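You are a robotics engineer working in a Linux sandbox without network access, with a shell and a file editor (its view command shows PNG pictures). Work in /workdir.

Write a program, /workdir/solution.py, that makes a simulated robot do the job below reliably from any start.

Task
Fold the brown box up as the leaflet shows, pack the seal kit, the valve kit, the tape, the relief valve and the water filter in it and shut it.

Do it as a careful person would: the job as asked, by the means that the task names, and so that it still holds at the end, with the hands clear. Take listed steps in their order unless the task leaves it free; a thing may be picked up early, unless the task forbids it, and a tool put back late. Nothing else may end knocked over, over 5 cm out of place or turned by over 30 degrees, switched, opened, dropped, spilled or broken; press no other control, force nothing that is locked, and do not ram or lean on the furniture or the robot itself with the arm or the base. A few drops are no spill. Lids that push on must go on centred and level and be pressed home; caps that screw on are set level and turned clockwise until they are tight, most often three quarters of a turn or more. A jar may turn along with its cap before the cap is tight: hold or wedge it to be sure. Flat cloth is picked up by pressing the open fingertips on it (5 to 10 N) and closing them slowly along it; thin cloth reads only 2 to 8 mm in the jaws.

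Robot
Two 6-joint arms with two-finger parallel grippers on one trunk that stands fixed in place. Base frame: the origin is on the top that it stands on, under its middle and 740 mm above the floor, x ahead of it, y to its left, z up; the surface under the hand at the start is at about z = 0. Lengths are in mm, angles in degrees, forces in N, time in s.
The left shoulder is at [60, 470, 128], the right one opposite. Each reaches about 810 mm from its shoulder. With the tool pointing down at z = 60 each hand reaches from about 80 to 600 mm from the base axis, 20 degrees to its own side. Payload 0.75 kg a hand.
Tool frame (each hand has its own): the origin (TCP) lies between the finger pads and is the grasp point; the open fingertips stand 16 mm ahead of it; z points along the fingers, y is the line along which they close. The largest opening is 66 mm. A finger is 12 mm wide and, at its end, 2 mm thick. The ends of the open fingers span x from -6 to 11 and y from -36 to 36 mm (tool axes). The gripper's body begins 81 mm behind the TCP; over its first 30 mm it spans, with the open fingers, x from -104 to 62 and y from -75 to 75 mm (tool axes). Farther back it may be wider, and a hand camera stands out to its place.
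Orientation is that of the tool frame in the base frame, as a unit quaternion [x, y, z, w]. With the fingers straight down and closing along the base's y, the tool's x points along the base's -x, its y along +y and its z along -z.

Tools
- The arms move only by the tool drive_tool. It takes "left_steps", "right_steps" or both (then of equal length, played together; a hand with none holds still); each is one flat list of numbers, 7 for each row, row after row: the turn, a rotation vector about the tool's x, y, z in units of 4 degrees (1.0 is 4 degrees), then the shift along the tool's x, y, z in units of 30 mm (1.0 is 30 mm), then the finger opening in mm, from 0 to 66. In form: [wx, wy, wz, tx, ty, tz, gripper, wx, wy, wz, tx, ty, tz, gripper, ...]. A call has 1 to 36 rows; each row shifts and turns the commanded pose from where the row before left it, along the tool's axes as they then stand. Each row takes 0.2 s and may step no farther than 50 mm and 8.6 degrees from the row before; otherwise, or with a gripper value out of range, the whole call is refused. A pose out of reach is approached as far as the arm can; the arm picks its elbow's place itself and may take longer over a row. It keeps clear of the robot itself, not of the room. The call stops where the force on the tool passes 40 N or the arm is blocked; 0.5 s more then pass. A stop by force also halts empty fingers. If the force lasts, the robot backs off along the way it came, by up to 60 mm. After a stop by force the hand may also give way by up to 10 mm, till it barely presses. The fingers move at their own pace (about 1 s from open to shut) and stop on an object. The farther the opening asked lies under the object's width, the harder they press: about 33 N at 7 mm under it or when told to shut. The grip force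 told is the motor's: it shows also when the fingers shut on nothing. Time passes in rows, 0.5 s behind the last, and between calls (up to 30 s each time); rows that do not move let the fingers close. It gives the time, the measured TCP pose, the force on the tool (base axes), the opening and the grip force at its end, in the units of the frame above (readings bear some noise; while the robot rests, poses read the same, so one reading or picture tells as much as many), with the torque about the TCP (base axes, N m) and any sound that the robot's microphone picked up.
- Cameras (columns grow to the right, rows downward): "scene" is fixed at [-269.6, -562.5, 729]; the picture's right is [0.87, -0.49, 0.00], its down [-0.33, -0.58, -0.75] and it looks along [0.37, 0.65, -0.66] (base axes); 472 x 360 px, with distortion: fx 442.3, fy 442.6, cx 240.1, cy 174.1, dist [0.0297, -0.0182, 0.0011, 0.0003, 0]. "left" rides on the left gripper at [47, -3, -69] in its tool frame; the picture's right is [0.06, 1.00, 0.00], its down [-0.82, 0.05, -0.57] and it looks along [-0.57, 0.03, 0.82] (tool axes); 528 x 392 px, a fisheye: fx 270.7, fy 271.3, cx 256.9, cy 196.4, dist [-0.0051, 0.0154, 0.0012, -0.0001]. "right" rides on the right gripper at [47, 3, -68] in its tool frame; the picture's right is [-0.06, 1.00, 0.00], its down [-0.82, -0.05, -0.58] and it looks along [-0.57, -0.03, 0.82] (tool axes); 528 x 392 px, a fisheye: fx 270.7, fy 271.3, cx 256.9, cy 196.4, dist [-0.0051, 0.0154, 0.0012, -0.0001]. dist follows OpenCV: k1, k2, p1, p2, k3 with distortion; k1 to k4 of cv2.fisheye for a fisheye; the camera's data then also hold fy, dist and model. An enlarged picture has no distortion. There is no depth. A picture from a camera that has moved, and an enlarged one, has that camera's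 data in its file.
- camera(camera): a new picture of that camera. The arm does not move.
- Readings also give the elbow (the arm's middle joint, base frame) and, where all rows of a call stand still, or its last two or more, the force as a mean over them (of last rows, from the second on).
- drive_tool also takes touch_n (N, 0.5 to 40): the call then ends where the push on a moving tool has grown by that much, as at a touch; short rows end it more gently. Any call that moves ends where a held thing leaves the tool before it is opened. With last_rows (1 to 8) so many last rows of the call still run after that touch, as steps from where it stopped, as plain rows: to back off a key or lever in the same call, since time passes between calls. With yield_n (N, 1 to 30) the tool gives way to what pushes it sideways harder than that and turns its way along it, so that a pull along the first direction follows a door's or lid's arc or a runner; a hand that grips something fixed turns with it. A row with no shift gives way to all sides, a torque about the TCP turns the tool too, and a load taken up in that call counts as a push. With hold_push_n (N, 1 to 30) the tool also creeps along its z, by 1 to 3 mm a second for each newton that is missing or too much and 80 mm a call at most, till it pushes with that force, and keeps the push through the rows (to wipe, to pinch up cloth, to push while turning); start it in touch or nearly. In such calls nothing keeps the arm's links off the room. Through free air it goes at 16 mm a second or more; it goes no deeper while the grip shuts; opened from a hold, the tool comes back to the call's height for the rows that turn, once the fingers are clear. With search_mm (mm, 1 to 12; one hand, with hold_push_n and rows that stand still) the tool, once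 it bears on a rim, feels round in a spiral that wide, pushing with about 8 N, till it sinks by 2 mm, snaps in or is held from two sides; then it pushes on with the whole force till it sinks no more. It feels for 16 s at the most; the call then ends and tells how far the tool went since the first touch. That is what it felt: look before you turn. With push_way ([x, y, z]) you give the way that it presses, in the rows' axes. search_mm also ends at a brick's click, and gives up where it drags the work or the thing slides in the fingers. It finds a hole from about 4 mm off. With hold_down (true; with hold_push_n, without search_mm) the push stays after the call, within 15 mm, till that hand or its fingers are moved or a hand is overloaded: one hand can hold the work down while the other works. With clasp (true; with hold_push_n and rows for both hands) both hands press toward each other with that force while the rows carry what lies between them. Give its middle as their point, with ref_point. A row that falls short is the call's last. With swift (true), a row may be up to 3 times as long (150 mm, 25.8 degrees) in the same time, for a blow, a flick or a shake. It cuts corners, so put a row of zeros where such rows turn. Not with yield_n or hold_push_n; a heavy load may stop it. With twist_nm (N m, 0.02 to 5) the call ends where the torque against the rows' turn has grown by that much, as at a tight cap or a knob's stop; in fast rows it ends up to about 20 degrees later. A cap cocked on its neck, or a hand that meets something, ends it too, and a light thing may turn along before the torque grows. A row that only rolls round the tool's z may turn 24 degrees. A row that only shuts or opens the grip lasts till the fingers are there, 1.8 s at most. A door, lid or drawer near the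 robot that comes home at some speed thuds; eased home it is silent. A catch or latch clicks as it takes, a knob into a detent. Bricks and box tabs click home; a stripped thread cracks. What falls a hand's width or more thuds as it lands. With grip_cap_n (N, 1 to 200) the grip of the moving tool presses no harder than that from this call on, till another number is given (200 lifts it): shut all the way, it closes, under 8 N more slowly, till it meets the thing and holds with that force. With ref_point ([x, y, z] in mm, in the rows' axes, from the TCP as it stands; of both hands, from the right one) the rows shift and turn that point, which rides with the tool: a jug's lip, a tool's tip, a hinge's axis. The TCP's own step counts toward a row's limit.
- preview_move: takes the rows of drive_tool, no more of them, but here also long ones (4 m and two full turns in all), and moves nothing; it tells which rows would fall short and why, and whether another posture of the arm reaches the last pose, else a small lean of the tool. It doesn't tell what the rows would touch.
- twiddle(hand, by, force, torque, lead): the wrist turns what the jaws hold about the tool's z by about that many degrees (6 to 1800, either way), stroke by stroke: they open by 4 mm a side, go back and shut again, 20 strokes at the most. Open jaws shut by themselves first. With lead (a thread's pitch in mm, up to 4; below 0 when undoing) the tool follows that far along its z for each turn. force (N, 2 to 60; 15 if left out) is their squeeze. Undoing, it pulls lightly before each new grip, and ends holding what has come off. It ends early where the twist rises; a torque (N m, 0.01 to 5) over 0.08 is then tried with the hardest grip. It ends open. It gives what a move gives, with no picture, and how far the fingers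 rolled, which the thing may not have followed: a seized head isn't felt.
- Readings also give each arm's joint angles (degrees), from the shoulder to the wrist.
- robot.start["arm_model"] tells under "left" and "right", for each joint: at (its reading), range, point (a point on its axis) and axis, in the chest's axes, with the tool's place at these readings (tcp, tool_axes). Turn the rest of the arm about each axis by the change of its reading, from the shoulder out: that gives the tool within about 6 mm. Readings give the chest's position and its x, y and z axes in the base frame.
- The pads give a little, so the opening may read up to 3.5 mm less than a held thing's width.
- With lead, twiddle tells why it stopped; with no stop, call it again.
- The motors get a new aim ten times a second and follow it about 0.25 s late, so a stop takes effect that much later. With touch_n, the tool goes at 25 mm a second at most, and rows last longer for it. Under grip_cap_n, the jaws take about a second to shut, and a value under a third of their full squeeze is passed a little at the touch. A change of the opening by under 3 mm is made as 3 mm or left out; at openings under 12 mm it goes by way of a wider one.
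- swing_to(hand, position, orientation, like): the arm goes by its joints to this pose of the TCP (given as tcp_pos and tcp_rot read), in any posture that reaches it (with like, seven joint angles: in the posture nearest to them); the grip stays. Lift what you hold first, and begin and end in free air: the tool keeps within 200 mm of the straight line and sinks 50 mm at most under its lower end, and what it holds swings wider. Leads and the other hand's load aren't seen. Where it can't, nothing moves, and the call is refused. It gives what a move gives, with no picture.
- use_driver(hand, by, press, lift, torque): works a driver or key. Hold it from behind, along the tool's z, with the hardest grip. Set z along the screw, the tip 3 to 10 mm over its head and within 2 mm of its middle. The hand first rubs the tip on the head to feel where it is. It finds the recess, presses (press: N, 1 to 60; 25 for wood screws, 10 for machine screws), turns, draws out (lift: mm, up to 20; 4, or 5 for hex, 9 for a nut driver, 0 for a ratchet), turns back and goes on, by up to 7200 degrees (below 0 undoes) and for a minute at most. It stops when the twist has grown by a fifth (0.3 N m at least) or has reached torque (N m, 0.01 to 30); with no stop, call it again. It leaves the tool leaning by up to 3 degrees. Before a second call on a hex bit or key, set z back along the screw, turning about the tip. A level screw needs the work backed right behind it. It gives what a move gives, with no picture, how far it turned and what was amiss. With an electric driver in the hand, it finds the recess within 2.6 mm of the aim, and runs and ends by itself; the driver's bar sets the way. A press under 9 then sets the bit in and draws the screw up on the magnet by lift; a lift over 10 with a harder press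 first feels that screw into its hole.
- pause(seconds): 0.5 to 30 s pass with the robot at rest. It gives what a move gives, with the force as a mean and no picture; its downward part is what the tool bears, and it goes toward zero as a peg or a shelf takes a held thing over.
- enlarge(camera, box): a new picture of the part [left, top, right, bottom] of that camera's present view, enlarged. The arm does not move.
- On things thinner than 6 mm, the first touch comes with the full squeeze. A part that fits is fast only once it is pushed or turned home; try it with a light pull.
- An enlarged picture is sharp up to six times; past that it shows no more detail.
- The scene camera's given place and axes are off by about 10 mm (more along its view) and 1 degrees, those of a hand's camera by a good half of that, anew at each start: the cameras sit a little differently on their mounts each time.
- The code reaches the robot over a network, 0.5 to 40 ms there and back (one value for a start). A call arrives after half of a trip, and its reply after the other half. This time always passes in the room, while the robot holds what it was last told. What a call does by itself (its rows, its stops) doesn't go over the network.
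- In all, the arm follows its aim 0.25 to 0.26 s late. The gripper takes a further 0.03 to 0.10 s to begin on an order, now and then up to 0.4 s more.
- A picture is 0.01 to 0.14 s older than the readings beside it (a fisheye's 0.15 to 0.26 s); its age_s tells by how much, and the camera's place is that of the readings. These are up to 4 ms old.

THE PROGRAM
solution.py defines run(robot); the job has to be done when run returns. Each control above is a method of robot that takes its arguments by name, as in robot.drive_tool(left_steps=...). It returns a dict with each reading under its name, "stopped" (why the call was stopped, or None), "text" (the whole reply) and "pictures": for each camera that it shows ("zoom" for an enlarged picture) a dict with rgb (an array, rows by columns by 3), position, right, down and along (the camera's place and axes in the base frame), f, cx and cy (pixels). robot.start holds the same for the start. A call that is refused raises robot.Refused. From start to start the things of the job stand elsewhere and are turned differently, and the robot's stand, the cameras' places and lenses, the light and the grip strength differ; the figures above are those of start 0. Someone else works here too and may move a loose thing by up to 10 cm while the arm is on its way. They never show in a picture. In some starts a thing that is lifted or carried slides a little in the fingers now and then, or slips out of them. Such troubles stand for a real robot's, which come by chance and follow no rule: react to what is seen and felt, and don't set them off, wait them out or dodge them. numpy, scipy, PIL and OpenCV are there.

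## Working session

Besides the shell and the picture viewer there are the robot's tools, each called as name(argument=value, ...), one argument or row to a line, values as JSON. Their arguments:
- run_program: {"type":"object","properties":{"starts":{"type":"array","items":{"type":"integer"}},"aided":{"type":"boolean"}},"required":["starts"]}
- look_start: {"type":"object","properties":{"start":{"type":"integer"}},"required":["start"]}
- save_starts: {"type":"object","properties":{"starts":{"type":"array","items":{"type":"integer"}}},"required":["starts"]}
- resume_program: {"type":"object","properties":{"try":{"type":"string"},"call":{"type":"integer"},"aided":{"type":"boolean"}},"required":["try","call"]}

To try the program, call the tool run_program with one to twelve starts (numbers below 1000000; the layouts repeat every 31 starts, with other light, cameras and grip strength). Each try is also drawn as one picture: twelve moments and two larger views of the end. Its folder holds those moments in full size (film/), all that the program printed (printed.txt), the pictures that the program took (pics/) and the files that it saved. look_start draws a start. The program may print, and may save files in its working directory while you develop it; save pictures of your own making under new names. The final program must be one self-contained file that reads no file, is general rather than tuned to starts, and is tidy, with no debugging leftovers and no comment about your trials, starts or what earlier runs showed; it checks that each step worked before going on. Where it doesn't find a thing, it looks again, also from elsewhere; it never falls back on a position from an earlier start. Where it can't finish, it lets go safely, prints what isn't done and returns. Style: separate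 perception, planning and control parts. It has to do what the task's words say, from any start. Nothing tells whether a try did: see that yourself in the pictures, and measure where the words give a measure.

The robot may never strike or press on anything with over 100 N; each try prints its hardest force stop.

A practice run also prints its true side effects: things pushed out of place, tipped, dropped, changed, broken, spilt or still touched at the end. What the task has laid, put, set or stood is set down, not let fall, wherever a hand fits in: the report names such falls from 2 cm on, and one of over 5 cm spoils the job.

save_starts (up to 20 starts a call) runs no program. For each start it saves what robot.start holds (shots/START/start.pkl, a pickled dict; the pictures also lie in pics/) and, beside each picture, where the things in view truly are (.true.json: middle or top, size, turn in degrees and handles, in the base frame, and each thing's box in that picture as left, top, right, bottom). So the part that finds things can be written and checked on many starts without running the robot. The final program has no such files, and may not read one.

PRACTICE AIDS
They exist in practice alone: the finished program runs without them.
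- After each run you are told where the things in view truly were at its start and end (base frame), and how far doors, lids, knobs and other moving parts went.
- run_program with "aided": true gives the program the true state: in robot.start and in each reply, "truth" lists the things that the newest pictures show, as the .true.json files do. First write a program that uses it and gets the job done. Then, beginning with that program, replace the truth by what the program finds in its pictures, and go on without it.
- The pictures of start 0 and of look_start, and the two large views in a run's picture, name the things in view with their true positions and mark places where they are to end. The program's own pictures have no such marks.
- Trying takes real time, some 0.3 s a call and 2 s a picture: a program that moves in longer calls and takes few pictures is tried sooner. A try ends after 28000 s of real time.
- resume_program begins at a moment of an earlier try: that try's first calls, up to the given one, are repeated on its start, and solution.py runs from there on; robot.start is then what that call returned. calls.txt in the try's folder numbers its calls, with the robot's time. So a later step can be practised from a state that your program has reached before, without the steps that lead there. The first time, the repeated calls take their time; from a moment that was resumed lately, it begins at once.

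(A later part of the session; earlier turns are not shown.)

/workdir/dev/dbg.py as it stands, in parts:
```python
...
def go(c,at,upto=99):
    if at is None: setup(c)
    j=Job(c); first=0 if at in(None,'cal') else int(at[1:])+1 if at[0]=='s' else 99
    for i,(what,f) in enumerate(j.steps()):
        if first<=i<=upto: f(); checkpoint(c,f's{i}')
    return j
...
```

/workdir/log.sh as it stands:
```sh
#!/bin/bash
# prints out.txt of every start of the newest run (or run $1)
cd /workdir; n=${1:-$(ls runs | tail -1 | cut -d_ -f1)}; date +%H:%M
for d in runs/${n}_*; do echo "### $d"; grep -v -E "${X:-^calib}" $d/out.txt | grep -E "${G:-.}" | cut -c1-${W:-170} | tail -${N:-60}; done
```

run_program(
  starts=[56,42,43,52,41,37,49,62],
  aided=true,
)

```text
start 56: the program ran to its end; ended at 81 s after 49 calls; force stops 0; side effects: none; picture: runs/054_start56/film.png
truly, at the start (base frame, mm): brown box middle [70.0, 169.0, 2.0], turned 18.0 degrees; seal kit middle [3.0, -170.0, 22.0], turned -3.0 degrees; valve kit middle [2.0, -270.0, 22.0], turned 2.0 degrees; tape middle [103.0, -171.0, 21.0], turned -91.0 degrees; relief valve middle [107.0, -271.0, 23.0], turned -91.0 degrees; water filter middle [192.0, -223.0, 23.0], turned -1.0 degrees; box leaflet middle [377.0, 38.0, 133.0], turned -95.0 degrees; brown box right front ear middle [229.0, 108.0, 2.0], turned to -0.0 degrees (shut 90.0, open 0.0); brown box inner wall middle [122.0, 9.0, 2.0], turned to -0.0 degrees (shut 90.0, open 0.0); brown box wall top middle [113.0, 37.0, 2.0], turned to -0.0 degrees (shut 90.0, open 0.0); brown box front wall middle [103.0, 66.0, 2.0], turned to -0.0 degrees (shut 90.0, open 0.0); brown box right side middle [196.0, 210.0, 2.0], turned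 to 0.0 degrees (shut 90.0, open 0.0); spares board middle [87.0, -221.0, 6.0], turned -91.0 degrees; brown box left front ear middle [-23.0, 25.0, 2.0], turned to -0.0 degrees (shut 90.0, open 0.0); brown box right back ear middle [163.0, 312.0, 2.0], turned to 0.0 degrees (shut 90.0, open 0.0); brown box left side middle [-57.0, 127.0, 2.0], turned to 0.0 degrees (shut 90.0, open 0.0)
truly, at the end (base frame, mm): brown box middle [70.0, 169.0, 2.0], turned 18.0 degrees; seal kit middle [3.0, -170.0, 22.0], turned -3.0 degrees; brown box inside top [69.0, 170.0, 3.0], turned 18.0 degrees; valve kit middle [2.0, -270.0, 22.0], turned 2.0 degrees; tape middle [103.0, -171.0, 21.0], turned -91.0 degrees; relief valve middle [107.0, -271.0, 23.0], turned -91.0 degrees; water filter middle [192.0, -223.0, 23.0], turned -1.0 degrees; spares board middle [87.0, -221.0, 6.0], turned -91.0 degrees; brown box inner wall middle [122.0, 9.0, 2.0], turned to -0.0 degrees (shut 90.0, open 0.0); brown box right side middle [196.0, 210.0, 2.0], turned to 0.0 degrees (shut 90.0, open 0.0); brown box wall top middle [113.0, 37.0, 2.0], turned to -0.0 degrees (shut 90.0, open 0.0); brown box right back ear middle [163.0, 312.0, 2.0], turned to 0.0 degrees (shut 90.0, open 0.0); brown box back wall middle [36.0, 272.0, 2.0], turned to -0.0 degrees (shut 90.0, open 0.0); box leaflet middle [377.0, 38.0, 133.0], turned -95.0 degrees; brown box right front ear middle [229.0, 108.0, 2.0], turned to -0.0 degrees (shut 90.0, open 0.0); brown box front wall middle [103.0, 66.0, 2.0], turned to -0.0 degrees (shut 90.0, open 0.0)
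truly, parts that move: brown box right front ear turns from 90 (shut) to 0 (open) degrees: -0 at the start, -0 to -0 on the way, -0 at the end; brown box inner wall turns from 90 (shut) to 0 (open) degrees: -0 at the start, -0 to -0 on the way, -0 at the end; brown box wall top turns from 90 (shut) to 0 (open) degrees: -0 at the start, -0 to -0 on the way, -0 at the end; brown box front wall turns from 90 (shut) to 0 (open) degrees: -0 at the start, -0 to -0 on the way, -0 at the end; brown box right side turns from 90 (shut) to 0 (open) degrees: 0 at the start, 0 to 0 on the way, 0 at the end; brown box left front ear turns from 90 (shut) to 0 (open) degrees: -0 at the start, -0 to -0 on the way, -0 at the end; brown box right back ear turns from 90 (shut) to 0 (open) degrees: 0 at the start, 0 to 0 on the way, 0 at the end; brown box left side turns from 90 (shut) to 0 (open) degrees: 0 at the start, 0 to 0 on the way, 0 at the end

start 42: the program ran to its end; ended at 75 s after 46 calls; force stops 0; side effects: none; picture: runs/054_start42/film.png
truly, at the start (base frame, mm): brown box middle [196.0, -95.0, 2.0], turned -165.0 degrees; seal kit middle [247.0, 210.0, 22.0], turned 177.0 degrees; brown box inside top [196.0, -96.0, 3.0], turned -165.0 degrees; valve kit middle [249.0, 310.0, 22.0], turned -178.0 degrees; tape middle [148.0, 212.0, 21.0], turned 89.0 degrees; relief valve middle [144.0, 312.0, 23.0], turned 89.0 degrees; water filter middle [58.0, 264.0, 23.0], turned 179.0 degrees; brown box left front ear middle [295.0, 45.0, 2.0], turned to -0.0 degrees (shut 90.0, open 0.0); brown box left side middle [324.0, -59.0, 2.0], turned to 0.0 degrees (shut 90.0, open 0.0); brown box front wall middle [167.0, 10.0, 2.0], turned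 to -0.0 degrees (shut 90.0, open 0.0); brown box wall top middle [159.0, 39.0, 2.0], turned to -0.0 degrees (shut 90.0, open 0.0); brown box inner wall middle [151.0, 67.0, 2.0], turned to -0.0 degrees (shut 90.0, open 0.0); brown box left back ear middle [353.0, -163.0, 2.0], turned to 0.0 degrees (shut 90.0, open 0.0); spares board middle [163.0, 262.0, 6.0], turned 89.0 degrees; brown box back wall middle [225.0, -199.0, 2.0], turned to -0.0 degrees (shut 90.0, open 0.0); brown box right front ear middle [39.0, -26.0, 2.0], turned to -0.0 degrees (shut 90.0, open 0.0)
truly, at the end (base frame, mm): brown box middle [196.0, -95.0, 2.0], turned -165.0 degrees; seal kit middle [247.0, 210.0, 22.0], turned 177.0 degrees; brown box inside top [196.0, -96.0, 3.0], turned -165.0 degrees; valve kit middle [249.0, 310.0, 22.0], turned -178.0 degrees; tape middle [148.0, 212.0, 21.0], turned 89.0 degrees; relief valve middle [144.0, 312.0, 23.0], turned 89.0 degrees; water filter middle [58.0, 264.0, 23.0], turned 179.0 degrees; spares board middle [163.0, 262.0, 6.0], turned 89.0 degrees; brown box inner wall middle [151.0, 67.0, 2.0], turned to -0.0 degrees (shut 90.0, open 0.0); brown box wall top middle [159.0, 39.0, 2.0], turned to -0.0 degrees (shut 90.0, open 0.0); brown box back wall middle [225.0, -199.0, 2.0], turned to -0.0 degrees (shut 90.0, open 0.0); brown box lid middle [252.0, -298.0, 2.0], turned to -0.0 degrees (shut 90.0, open 0.0); brown box front wall middle [167.0, 10.0, 2.0], turned to -0.0 degrees (shut 90.0, open 0.0); brown box right lid wing middle [135.0, -334.0, 2.0], turned to 0.0 degrees (shut 90.0, open 0.0); brown box right back ear middle [96.0, -234.0, 2.0], turned to 0.0 degrees (shut 90.0, open 0.0); brown box right front ear middle [39.0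, -26.0, 2.0], turned to -0.0 degrees (shut 90.0, open 0.0)
truly, parts that move: brown box left front ear turns from 90 (shut) to 0 (open) degrees: -0 at the start, -0 to -0 on the way, -0 at the end; brown box left side turns from 90 (shut) to 0 (open) degrees: 0 at the start, 0 to 0 on the way, 0 at the end; brown box front wall turns from 90 (shut) to 0 (open) degrees: -0 at the start, -0 to -0 on the way, -0 at the end; brown box wall top turns from 90 (shut) to 0 (open) degrees: -0 at the start, -0 to -0 on the way, -0 at the end; brown box inner wall turns from 90 (shut) to 0 (open) degrees: -0 at the start, -0 to -0 on the way, -0 at the end; brown box left back ear turns from 90 (shut) to 0 (open) degrees: 0 at the start, 0 to 0 on the way, 0 at the end; brown box back wall turns from 90 (shut) to 0 (open) degrees: -0 at the start, -0 to -0 on the way, -0 at the end; brown box right front ear turns from 90 (shut) to 0 (open) degrees: -0 at the start, -0 to -0 on the way, -0 at the end

start 43: the program ran to its end; ended at 83 s after 50 calls; force stops 0; side effects: none; picture: runs/054_start43/film.png
truly, at the start (base frame, mm): brown box middle [67.0, 179.0, 2.0], turned 26.0 degrees; seal kit middle [10.0, -130.0, 22.0], turned -8.0 degrees; brown box inside top [67.0, 181.0, 3.0], turned 26.0 degrees; valve kit middle [1.0, -230.0, 22.0], turned -3.0 degrees; tape middle [110.0, -140.0, 21.0], turned -96.0 degrees; relief valve middle [105.0, -240.0, 23.0], turned -96.0 degrees; water filter middle [195.0, -198.0, 23.0], turned -6.0 degrees; box leaflet middle [372.0, -34.0, 133.0], turned -93.0 degrees; spares board middle [90.0, -188.0, 6.0], turned -96.0 degrees; brown box right back ear middle [140.0, 334.0, 2.0], turned to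 0.0 degrees (shut 90.0, open 0.0); orange t-shirt middle [617.0, -284.0, 46.0], its own corners (two of the hem, then the upper outer ends) [[518.0, -241.0, 2.0], [550.0, -259.0, 1.0], [520.0, -323.0, 30.0], [520.0, -309.0, 4.0]], the middle of its top edge [675.0, -305.0, 79.0], 12% lying open; brown box right side middle [187.0, 237.0, 2.0], turned to 0.0 degrees (shut 90.0, open 0.0); brown box right front ear middle [234.0, 140.0, 2.0], turned to -0.0 degrees (shut 90.0, open 0.0)
truly, at the end (base frame, mm): brown box middle [67.0, 179.0, 2.0], turned 26.0 degrees; seal kit middle [10.0, -130.0, 22.0], turned -8.0 degrees; brown box inside top [67.0, 181.0, 3.0], turned 26.0 degrees; valve kit middle [1.0, -230.0, 22.0], turned -3.0 degrees; tape middle [110.0, -140.0, 21.0], turned -96.0 degrees; relief valve middle [105.0, -240.0, 23.0], turned -96.0 degrees; water filter middle [195.0, -198.0, 23.0], turned -6.0 degrees; spares board middle [90.0, -188.0, 6.0], turned -96.0 degrees; box leaflet middle [372.0, -34.0, 133.0], turned -93.0 degrees; brown box inner wall middle [140.0, 29.0, 2.0], turned to -0.0 degrees (shut 90.0, open 0.0); brown box wall top middle [127.0, 55.0, 2.0], turned to -0.0 degrees (shut 90.0, open 0.0); brown box right side middle [187.0, 237.0, 2.0], turned to 0.0 degrees (shut 90.0, open 0.0); brown box front wall middle [114.0, 82.0, 2.0], turned to -0.0 degrees (shut 90.0, open 0.0); brown box right back ear middle [140.0, 334.0, 2.0], turned to 0.0 degrees (shut 90.0, open 0.0); brown box right front ear middle [234.0, 140.0, 2.0], turned to -0.0 degrees (shut 90.0, open 0.0); brown box left front ear middle [-6.0, 25.0, 2.0], turned to -0.0 degrees (shut 90.0, open 0.0)
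truly, parts that move: brown box right back ear turns from 90 (shut) to 0 (open) degrees: 0 at the start, 0 to 0 on the way, 0 at the end; brown box right side turns from 90 (shut) to 0 (open) degrees: 0 at the start, 0 to 0 on the way, 0 at the end; brown box right front ear turns from 90 (shut) to 0 (open) degrees: -0 at the start, -0 to -0 on the way, -0 at the end; brown box front wall turns from 90 (shut) to 0 (open) degrees: -0 at the start, -0 to -0 on the way, -0 at the end; brown box back wall turns from 90 (shut) to 0 (open) degrees: -0 at the start, -0 to -0 on the way, -0 at the end; brown box wall top turns from 90 (shut) to 0 (open) degrees: -0 at the start, -0 to -0 on the way, -0 at the end; brown box inner wall turns from 90 (shut) to 0 (open) degrees: -0 at the start, -0 to -0 on the way, -0 at the end; brown box left side turns from 90 (shut) to 0 (open) degrees: 0 at the start, 0 to 0 on the way, 0 at the end

start 52: the program ran to its end; ended at 77 s after 46 calls; force stops 0; side effects: none; picture: runs/054_start52/film.png
truly, at the start (base frame, mm): brown box middle [84.0, 182.0, 2.0], turned -19.0 degrees; seal kit middle [27.0, -139.0, 22.0], turned -9.0 degrees; brown box inside top [85.0, 183.0, 3.0], turned -19.0 degrees; valve kit middle [15.0, -238.0, 22.0], turned -4.0 degrees; tape middle [127.0, -152.0, 21.0], turned -97.0 degrees; relief valve middle [119.0, -251.0, 23.0], turned -97.0 degrees; water filter middle [210.0, -212.0, 23.0], turned -7.0 degrees; brown box right lid wing middle [270.0, 345.0, 2.0], turned to 0.0 degrees (shut 90.0, open 0.0); brown box lid flap middle [185.0, 475.0, 2.0], turned to 0.0 degrees (shut 90.0, open 0.0); brown box lid middle [153.0, 382.0, 2.0], turned to 0.0 degrees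 (shut 90.0, open 0.0); brown box right back ear middle [245.0, 240.0, 2.0], turned to 0.0 degrees (shut 90.0, open 0.0); brown box back wall middle [119.0, 284.0, 2.0], turned to -0.0 degrees (shut 90.0, open 0.0); spares board middle [105.0, -199.0, 6.0], turned -97.0 degrees; brown box left lid wing middle [38.0, 424.0, 2.0], turned to 0.0 degrees (shut 90.0, open 0.0); brown box right side middle [210.0, 138.0, 2.0], turned to 0.0 degrees (shut 90.0, open 0.0); orange t-shirt middle [617.0, -284.0, 46.0], its own corners (two of the hem, then the upper outer ends) [[518.0, -241.0, 2.0], [550.0, -259.0, 1.0], [520.0, -323.0, 30.0], [520.0, -309.0, 4.0]], the middle of its top edge [675.0, -305.0, 79.0], 12% lying open
truly, at the end (base frame, mm): brown box middle [84.0, 182.0, 2.0], turned -19.0 degrees; seal kit middle [27.0, -139.0, 22.0], turned -9.0 degrees; brown box inside top [85.0, 183.0, 3.0], turned -19.0 degrees; valve kit middle [15.0, -238.0, 22.0], turned -4.0 degrees; tape middle [127.0, -152.0, 21.0], turned -97.0 degrees; relief valve middle [119.0, -251.0, 23.0], turned -97.0 degrees; water filter middle [210.0, -212.0, 23.0], turned -7.0 degrees; spares board middle [105.0, -199.0, 6.0], turned -97.0 degrees; brown box right front ear middle [175.0, 37.0, 2.0], turned to -0.0 degrees (shut 90.0, open 0.0); box leaflet middle [399.0, 10.0, 133.0], turned -89.0 degrees; brown box back wall middle [119.0, 284.0, 2.0], turned to -0.0 degrees (shut 90.0, open 0.0); brown box right back ear middle [245.0, 240.0, 2.0], turned to 0.0 degrees (shut 90.0, open 0.0); brown box right side middle [210.0, 138.0, 2.0], turned to 0.0 degrees (shut 90.0, open 0.0); brown box lid middle [153.0, 382.0, 2.0], turned to 0.0 degrees (shut 90.0, open 0.0); brown box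 inner wall middle [30.0, 23.0, 2.0], turned to -0.0 degrees (shut 90.0, open 0.0); brown box right lid wing middle [270.0, 345.0, 2.0], turned to 0.0 degrees (shut 90.0, open 0.0)
truly, parts that move: brown box right lid wing turns from 90 (shut) to 0 (open) degrees: 0 at the start, 0 to 0 on the way, 0 at the end; brown box lid flap turns from 90 (shut) to 0 (open) degrees: 0 at the start, 0 to 0 on the way, 0 at the end; brown box lid turns from 90 (shut) to 0 (open) degrees: 0 at the start, 0 to 0 on the way, 0 at the end; brown box right back ear turns from 90 (shut) to 0 (open) degrees: 0 at the start, 0 to 0 on the way, 0 at the end; brown box back wall turns from 90 (shut) to 0 (open) degrees: -0 at the start, -0 to -0 on the way, -0 at the end; brown box left lid wing turns from 90 (shut) to 0 (open) degrees: 0 at the start, 0 to 0 on the way, 0 at the end; brown box right side turns from 90 (shut) to 0 (open) degrees: 0 at the start, 0 to 0 on the way, 0 at the end; brown box front wall turns from 90 (shut) to 0 (open) degrees: -0 at the start, -0 to -0 on the way, -0 at the end

start 41: the program ran to its end; ended at 92 s after 50 calls; force stops 0; side effects: none; picture: runs/054_start41/film.png
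truly, at the start (base frame, mm): brown box middle [87.0, 190.0, 2.0], turned -3.0 degrees; seal kit middle [13.0, -170.0, 22.0], turned -10.0 degrees; brown box inside top [87.0, 191.0, 3.0], turned -3.0 degrees; valve kit middle [-1.0, -269.0, 22.0], turned -5.0 degrees; tape middle [112.0, -184.0, 21.0], turned -98.0 degrees; relief valve middle [103.0, -284.0, 23.0], turned -98.0 degrees; water filter middle [194.0, -246.0, 23.0], turned -8.0 degrees; box leaflet middle [425.0, 112.0, 133.0], turned -108.0 degrees; brown box right front ear middle [215.0, 76.0, 2.0], turned to -0.0 degrees (shut 90.0, open 0.0); brown box right side middle [220.0, 183.0, 2.0], turned to 0.0 degrees (shut 90.0, open 0.0); brown box inner wall middle [79.0, 22.0, 2.0], turned to -0.0 degrees (shut 90.0, open 0.0); brown box wall top middle [80.0, 52.0, 2.0], turned to -0.0 degrees (shut 90.0, open 0.0); brown box front wall middle [82.0, 81.0, 2.0], turned to -0.0 degrees (shut 90.0, open 0.0); spares board middle [90.0, -232.0, 6.0], turned -98.0 degrees; brown box right back ear middle [224.0, 291.0, 2.0], turned to 0.0 degrees (shut 90.0, open 0.0); brown box left front ear middle [-51.0, 88.0, 2.0], turned to -0.0 degrees (shut 90.0, open 0.0)
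truly, at the end (base frame, mm): brown box middle [87.0, 190.0, 2.0], turned -3.0 degrees; seal kit middle [13.0, -170.0, 22.0], turned -10.0 degrees; brown box inside top [87.0, 191.0, 3.0], turned -3.0 degrees; valve kit middle [-1.0, -269.0, 22.0], turned -5.0 degrees; tape middle [112.0, -184.0, 21.0], turned -98.0 degrees; relief valve middle [103.0, -284.0, 23.0], turned -98.0 degrees; water filter middle [194.0, -246.0, 23.0], turned -8.0 degrees; spares board middle [90.0, -232.0, 6.0], turned -98.0 degrees; brown box right side middle [220.0, 183.0, 2.0], turned to 0.0 degrees (shut 90.0, open 0.0); brown box right back ear middle [224.0, 291.0, 2.0], turned to 0.0 degrees (shut 90.0, open 0.0); brown box back wall middle [92.0, 298.0, 2.0], turned to -0.0 degrees (shut 90.0, open 0.0); brown box inner wall middle [79.0, 22.0, 2.0], turned to -0.0 degrees (shut 90.0, open 0.0); brown box right front ear middle [215.0, 76.0, 2.0], turned to -0.0 degrees (shut 90.0, open 0.0); brown box front wall middle [82.0, 81.0, 2.0], turned to -0.0 degrees (shut 90.0, open 0.0); brown box right lid wing middle [219.0, 398.0, 2.0], turned to 0.0 degrees (shut 90.0, open 0.0); brown box wall top middle [80.0, 52.0, 2.0], turned to -0.0 degrees (shut 90.0, open 0.0)
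truly, parts that move: brown box right front ear turns from 90 (shut) to 0 (open) degrees: -0 at the start, -0 to -0 on the way, -0 at the end; brown box right side turns from 90 (shut) to 0 (open) degrees: 0 at the start, 0 to 0 on the way, 0 at the end; brown box inner wall turns from 90 (shut) to 0 (open) degrees: -0 at the start, -0 to -0 on the way, -0 at the end; brown box wall top turns from 90 (shut) to 0 (open) degrees: -0 at the start, -0 to -0 on the way, -0 at the end; brown box front wall turns from 90 (shut) to 0 (open) degrees: -0 at the start, -0 to -0 on the way, -0 at the end; brown box right back ear turns from 90 (shut) to 0 (open) degrees: 0 at the start, 0 to 0 on the way, 0 at the end; brown box left front ear turns from 90 (shut) to 0 (open) degrees: -0 at the start, -0 to -0 on the way, -0 at the end; brown box back wall turns from 90 (shut) to 0 (open) degrees: -0 at the start, -0 to -0 on the way, -0 at the end

start 37: the program ran to its end; ended at 74 s after 46 calls; force stops 0; side effects: none; picture: runs/054_start37/film.png
truly, at the start (base frame, mm): brown box middle [90.0, 188.0, 2.0], turned -7.0 degrees; seal kit middle [45.0, -187.0, 22.0], turned -3.0 degrees; brown box inside top [90.0, 190.0, 3.0], turned -7.0 degrees; valve kit middle [42.0, -287.0, 22.0], turned 2.0 degrees; tape middle [145.0, -189.0, 21.0], turned -91.0 degrees; relief valve middle [147.0, -289.0, 23.0], turned -91.0 degrees; water filter middle [233.0, -241.0, 23.0], turned -1.0 degrees; brown box right lid wing middle [236.0, 387.0, 2.0], turned to 0.0 degrees (shut 90.0, open 0.0); brown box right back ear middle [235.0, 280.0, 2.0], turned to 0.0 degrees (shut 90.0, open 0.0); brown box lid flap middle [126.0, 496.0, 2.0], turned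 to 0.0 degrees (shut 90.0, open 0.0); brown box lid middle [114.0, 398.0, 2.0], turned to 0.0 degrees (shut 90.0, open 0.0); spares board middle [128.0, -239.0, 6.0], turned -91.0 degrees; orange t-shirt middle [616.0, -284.0, 46.0], its own corners (two of the hem, then the upper outer ends) [[518.0, -241.0, 2.0], [550.0, -260.0, 1.0], [520.0, -324.0, 30.0], [520.0, -309.0, 4.0]], the middle of its top edge [675.0, -305.0, 79.0], 12% lying open; brown box back wall middle [102.0, 296.0, 2.0], turned to -0.0 degrees (shut 90.0, open 0.0); brown box right side middle [222.0, 173.0, 2.0], turned to 0.0 degrees (shut 90.0, open 0.0); box leaflet middle [458.0, 77.0, 133.0], turned -86.0 degrees
truly, at the end (base frame, mm): brown box middle [90.0, 188.0, 2.0], turned -7.0 degrees; seal kit middle [45.0, -187.0, 22.0], turned -3.0 degrees; brown box inside top [90.0, 190.0, 3.0], turned -7.0 degrees; valve kit middle [42.0, -287.0, 22.0], turned 2.0 degrees; tape middle [145.0, -189.0, 21.0], turned -91.0 degrees; relief valve middle [147.0, -289.0, 23.0], turned -91.0 degrees; water filter middle [233.0, -241.0, 23.0], turned -1.0 degrees; spares board middle [128.0, -239.0, 6.0], turned -91.0 degrees; brown box right side middle [222.0, 173.0, 2.0], turned to 0.0 degrees (shut 90.0, open 0.0); brown box back wall middle [102.0, 296.0, 2.0], turned to -0.0 degrees (shut 90.0, open 0.0); brown box right back ear middle [235.0, 280.0, 2.0], turned to 0.0 degrees (shut 90.0, open 0.0); brown box right front ear middle [210.0, 66.0, 2.0], turned to -0.0 degrees (shut 90.0, open 0.0); brown box front wall middle [77.0, 81.0, 2.0], turned to -0.0 degrees (shut 90.0, open 0.0); brown box inner wall middle [71.0, 22.0, 2.0], turned to -0.0 degrees (shut 90.0, open 0.0); brown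 box lid middle [114.0, 398.0, 2.0], turned to 0.0 degrees (shut 90.0, open 0.0); brown box right lid wing middle [236.0, 387.0, 2.0], turned to 0.0 degrees (shut 90.0, open 0.0)
truly, parts that move: brown box right lid wing turns from 90 (shut) to 0 (open) degrees: 0 at the start, 0 to 0 on the way, 0 at the end; brown box right back ear turns from 90 (shut) to 0 (open) degrees: 0 at the start, 0 to 0 on the way, 0 at the end; brown box lid flap turns from 90 (shut) to 0 (open) degrees: 0 at the start, 0 to 0 on the way, 0 at the end; brown box lid turns from 90 (shut) to 0 (open) degrees: 0 at the start, 0 to 0 on the way, 0 at the end; brown box back wall turns from 90 (shut) to 0 (open) degrees: -0 at the start, -0 to -0 on the way, -0 at the end; brown box right side turns from 90 (shut) to 0 (open) degrees: 0 at the start, 0 to 0 on the way, 0 at the end; brown box right front ear turns from 90 (shut) to 0 (open) degrees: -0 at the start, -0 to -0 on the way, -0 at the end; brown box front wall turns from 90 (shut) to 0 (open) degrees: -0 at the start, -0 to -0 on the way, -0 at the end

start 49: the program ran to its end; ended at 39 s after 24 calls; force stops 0; side effects: none; picture: runs/054_start49/film.png
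truly, at the start (base frame, mm): brown box middle [60.0, 172.0, 2.0], turned -20.0 degrees; seal kit middle [13.0, -190.0, 22.0], turned -8.0 degrees; brown box inside top [60.0, 174.0, 3.0], turned -20.0 degrees; valve kit middle [3.0, -289.0, 22.0], turned -3.0 degrees; tape middle [112.0, -200.0, 21.0], turned -96.0 degrees; relief valve middle [107.0, -300.0, 23.0], turned -96.0 degrees; water filter middle [197.0, -259.0, 23.0], turned -6.0 degrees; box leaflet middle [395.0, 110.0, 133.0], turned -97.0 degrees; brown box right front ear middle [149.0, 26.0, 2.0], turned to -0.0 degrees (shut 90.0, open 0.0); brown box right side middle [185.0, 128.0, 2.0], turned to 0.0 degrees (shut 90.0, open 0.0); brown box right back ear middle [221.0, 229.0, 2.0], turned to 0.0 degrees (shut 90.0, open 0.0); brown box front wall middle [23.0, 70.0, 2.0], turned to -0.0 degrees (shut 90.0, open 0.0); brown box wall top middle [13.0, 42.0, 2.0], turned to -0.0 degrees (shut 90.0, open 0.0); spares board middle [92.0, -248.0, 6.0], turned -96.0 degrees; brown box inner wall middle [3.0, 14.0, 2.0], turned to 0.0 degrees (shut 90.0, open 0.0); brown box back wall middle [96.0, 274.0, 2.0], turned to -0.0 degrees (shut 90.0, open 0.0)
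truly, at the end (base frame, mm): brown box middle [60.0, 172.0, 2.0], turned -20.0 degrees; seal kit middle [13.0, -190.0, 22.0], turned -8.0 degrees; brown box inside top [60.0, 174.0, 3.0], turned -20.0 degrees; valve kit middle [3.0, -289.0, 22.0], turned -3.0 degrees; tape middle [112.0, -200.0, 21.0], turned -96.0 degrees; relief valve middle [107.0, -300.0, 23.0], turned -96.0 degrees; water filter middle [197.0, -259.0, 23.0], turned -6.0 degrees; brown box left front ear middle [-102.0, 116.0, 2.0], turned to -0.0 degrees (shut 90.0, open 0.0); brown box left side middle [-66.0, 217.0, 2.0], turned to 0.0 degrees (shut 90.0, open 0.0); spares board middle [92.0, -248.0, 6.0], turned -96.0 degrees; brown box inner wall middle [3.0, 14.0, 2.0], turned to 0.0 degrees (shut 90.0, open 0.0); brown box left back ear middle [-30.0, 318.0, 2.0], turned to 0.0 degrees (shut 90.0, open 0.0); brown box wall top middle [13.0, 42.0, 2.0], turned to -0.0 degrees (shut 90.0, open 0.0); brown box front wall middle [23.0, 70.0, 2.0], turned to -0.0 degrees (shut 90.0, open 0.0); brown box right front ear middle [149.0, 26.0, 2.0], turned to -0.0 degrees (shut 90.0, open 0.0); brown box left lid wing middle [16.0, 416.0, 2.0], turned to 0.0 degrees (shut 90.0, open 0.0)
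truly, parts that move: brown box right front ear turns from 90 (shut) to 0 (open) degrees: -0 at the start, -0 to -0 on the way, -0 at the end; brown box right side turns from 90 (shut) to 0 (open) degrees: 0 at the start, 0 to 0 on the way, 0 at the end; brown box right back ear turns from 90 (shut) to 0 (open) degrees: 0 at the start, 0 to 0 on the way, 0 at the end; brown box front wall turns from 90 (shut) to 0 (open) degrees: -0 at the start, -0 to -0 on the way, -0 at the end; brown box wall top turns from 90 (shut) to 0 (open) degrees: -0 at the start, -0 to -0 on the way, -0 at the end; brown box inner wall turns from 90 (shut) to 0 (open) degrees: 0 at the start, 0 to 0 on the way, 0 at the end; brown box back wall turns from 90 (shut) to 0 (open) degrees: -0 at the start, -0 to -0 on the way, -0 at the end; brown box left side turns from 90 (shut) to 0 (open) degrees: 0 at the start, 0 to 0 on the way, 0 at the end

start 62: the program ran to its end; ended at 45 s after 26 calls; force stops 0; side effects: none; picture: runs/054_start62/film.png
truly, at the start (base frame, mm): brown box middle [79.0, 160.0, 2.0], turned 8.0 degrees; seal kit middle [28.0, -129.0, 22.0], turned -6.0 degrees; brown box inside top [79.0, 162.0, 3.0], turned 8.0 degrees; valve kit middle [21.0, -229.0, 22.0], turned -1.0 degrees; tape middle [127.0, -136.0, 21.0], turned -94.0 degrees; relief valve middle [126.0, -236.0, 23.0], turned -94.0 degrees; water filter middle [214.0, -192.0, 23.0], turned -4.0 degrees; brown box right lid wing middle [169.0, 391.0, 2.0], turned to 0.0 degrees (shut 90.0, open 0.0); brown box right back ear middle [195.0, 286.0, 2.0], turned to 0.0 degrees (shut 90.0, open 0.0); brown box right side middle [211.0, 180.0, 2.0], turned to 0.0 degrees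 (shut 90.0, open 0.0); box leaflet middle [395.0, 89.0, 133.0], turned -90.0 degrees; brown box lid middle [48.0, 369.0, 2.0], turned to 0.0 degrees (shut 90.0, open 0.0); brown box back wall middle [63.0, 268.0, 2.0], turned to -0.0 degrees (shut 90.0, open 0.0); orange t-shirt middle [617.0, -284.0, 46.0], its own corners (two of the hem, then the upper outer ends) [[518.0, -241.0, 2.0], [550.0, -259.0, 1.0], [520.0, -323.0, 30.0], [520.0, -309.0, 4.0]], the middle of its top edge [675.0, -305.0, 79.0], 12% lying open
truly, at the end (base frame, mm): brown box middle [79.0, 160.0, 2.0], turned 8.0 degrees; seal kit middle [28.0, -129.0, 22.0], turned -6.0 degrees; brown box inside top [79.0, 162.0, 3.0], turned 8.0 degrees; valve kit middle [21.0, -229.0, 22.0], turned -1.0 degrees; tape middle [127.0, -136.0, 21.0], turned -94.0 degrees; relief valve middle [126.0, -236.0, 23.0], turned -94.0 degrees; water filter middle [214.0, -192.0, 23.0], turned -4.0 degrees; brown box right front ear middle [226.0, 73.0, 2.0], turned to -0.0 degrees (shut 90.0, open 0.0); brown box right side middle [211.0, 180.0, 2.0], turned to 0.0 degrees (shut 90.0, open 0.0); box leaflet middle [395.0, 89.0, 133.0], turned -90.0 degrees; brown box front wall middle [95.0, 53.0, 2.0], turned to -0.0 degrees (shut 90.0, open 0.0); brown box wall top middle [99.0, 24.0, 2.0], turned to -0.0 degrees (shut 90.0, open 0.0); brown box inner wall middle [103.0, -5.0, 2.0], turned to -0.0 degrees (shut 90.0, open 0.0); brown box right back ear middle [195.0, 286.0, 2.0], turned to 0.0 degrees (shut 90.0, open 0.0); brown box right lid wing middle [169.0, 391.0, 2.0], turned to 0.0 degrees (shut 90.0, open 0.0); brown box back wall middle [63.0, 268.0, 2.0], turned to -0.0 degrees (shut 90.0, open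 0.0)
truly, parts that move: brown box right lid wing turns from 90 (shut) to 0 (open) degrees: 0 at the start, 0 to 0 on the way, 0 at the end; brown box right back ear turns from 90 (shut) to 0 (open) degrees: 0 at the start, 0 to 0 on the way, 0 at the end; brown box right side turns from 90 (shut) to 0 (open) degrees: 0 at the start, 0 to 0 on the way, 0 at the end; brown box lid turns from 90 (shut) to 0 (open) degrees: 0 at the start, 0 to 0 on the way, 0 at the end; brown box back wall turns from 90 (shut) to 0 (open) degrees: -0 at the start, -0 to -0 on the way, -0 at the end; brown box right front ear turns from 90 (shut) to 0 (open) degrees: -0 at the start, -0 to -0 on the way, -0 at the end; brown box inner wall turns from 90 (shut) to 0 (open) degrees: -0 at the start, -0 to -0 on the way, -0 at the end; brown box front wall turns from 90 (shut) to 0 (open) degrees: -0 at the start, -0 to -0 on the way, -0 at the end
```

```bash
cd /workdir && X='^(merit|real)' ./log.sh; cat > dev/e.py <<'E'
def exp(c,at):
    j=go(c,at)
E
```

```text
15:04
### runs/054_start37
calib [157, 208, 118, 151, 135, 159, 94, 145, 132, 73] 0.18
CHECKPOINT cal call 29 t 53.1 [90 188 -7] 
### runs/054_start41
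calib [206, 99, 98, 115, 133, 198, 139, 184, 121, 182] 0.18
CHECKPOINT cal call 33 t 70.6 [87 190 -3] 
### runs/054_start42
calib [107, 119, 99, 161, 87, 129, 157, 170, 27, 141] 0.17
CHECKPOINT cal call 29 t 55.9 [196 -95 -165] 
### runs/054_start43
calib [127, 53, 111, 131, 64, 127, 48, 122, 149, 204] 0.19
CHECKPOINT cal call 33 t 62.6 [67 179 26] 
### runs/054_start49
EXC misses:687 < robust_fit:545 < fit_arm_errors:693 < calibrate:1444 < setup:2006 < exp:2058 < run:1997 ValueError: need at least one array to concatenate
### runs/054_start52
calib [186, 248, 119, 189, 163, 200, 121, 56, 126, 166] 0.23
CHECKPOINT cal call 29 t 56.2 [84 182 -19] 
### runs/054_start56
calib [140, 90, 79, 43, 159, 148, 100, 158, 60, 127] 0.2
CHECKPOINT cal call 32 t 60.5 [70 169 18] 
### runs/054_start62
EXC misses:687 < robust_fit:545 < fit_arm_errors:693 < calibrate:1444 < setup:2006 < exp:2058 < run:1997 ValueError: need at least one array to concatenate
```

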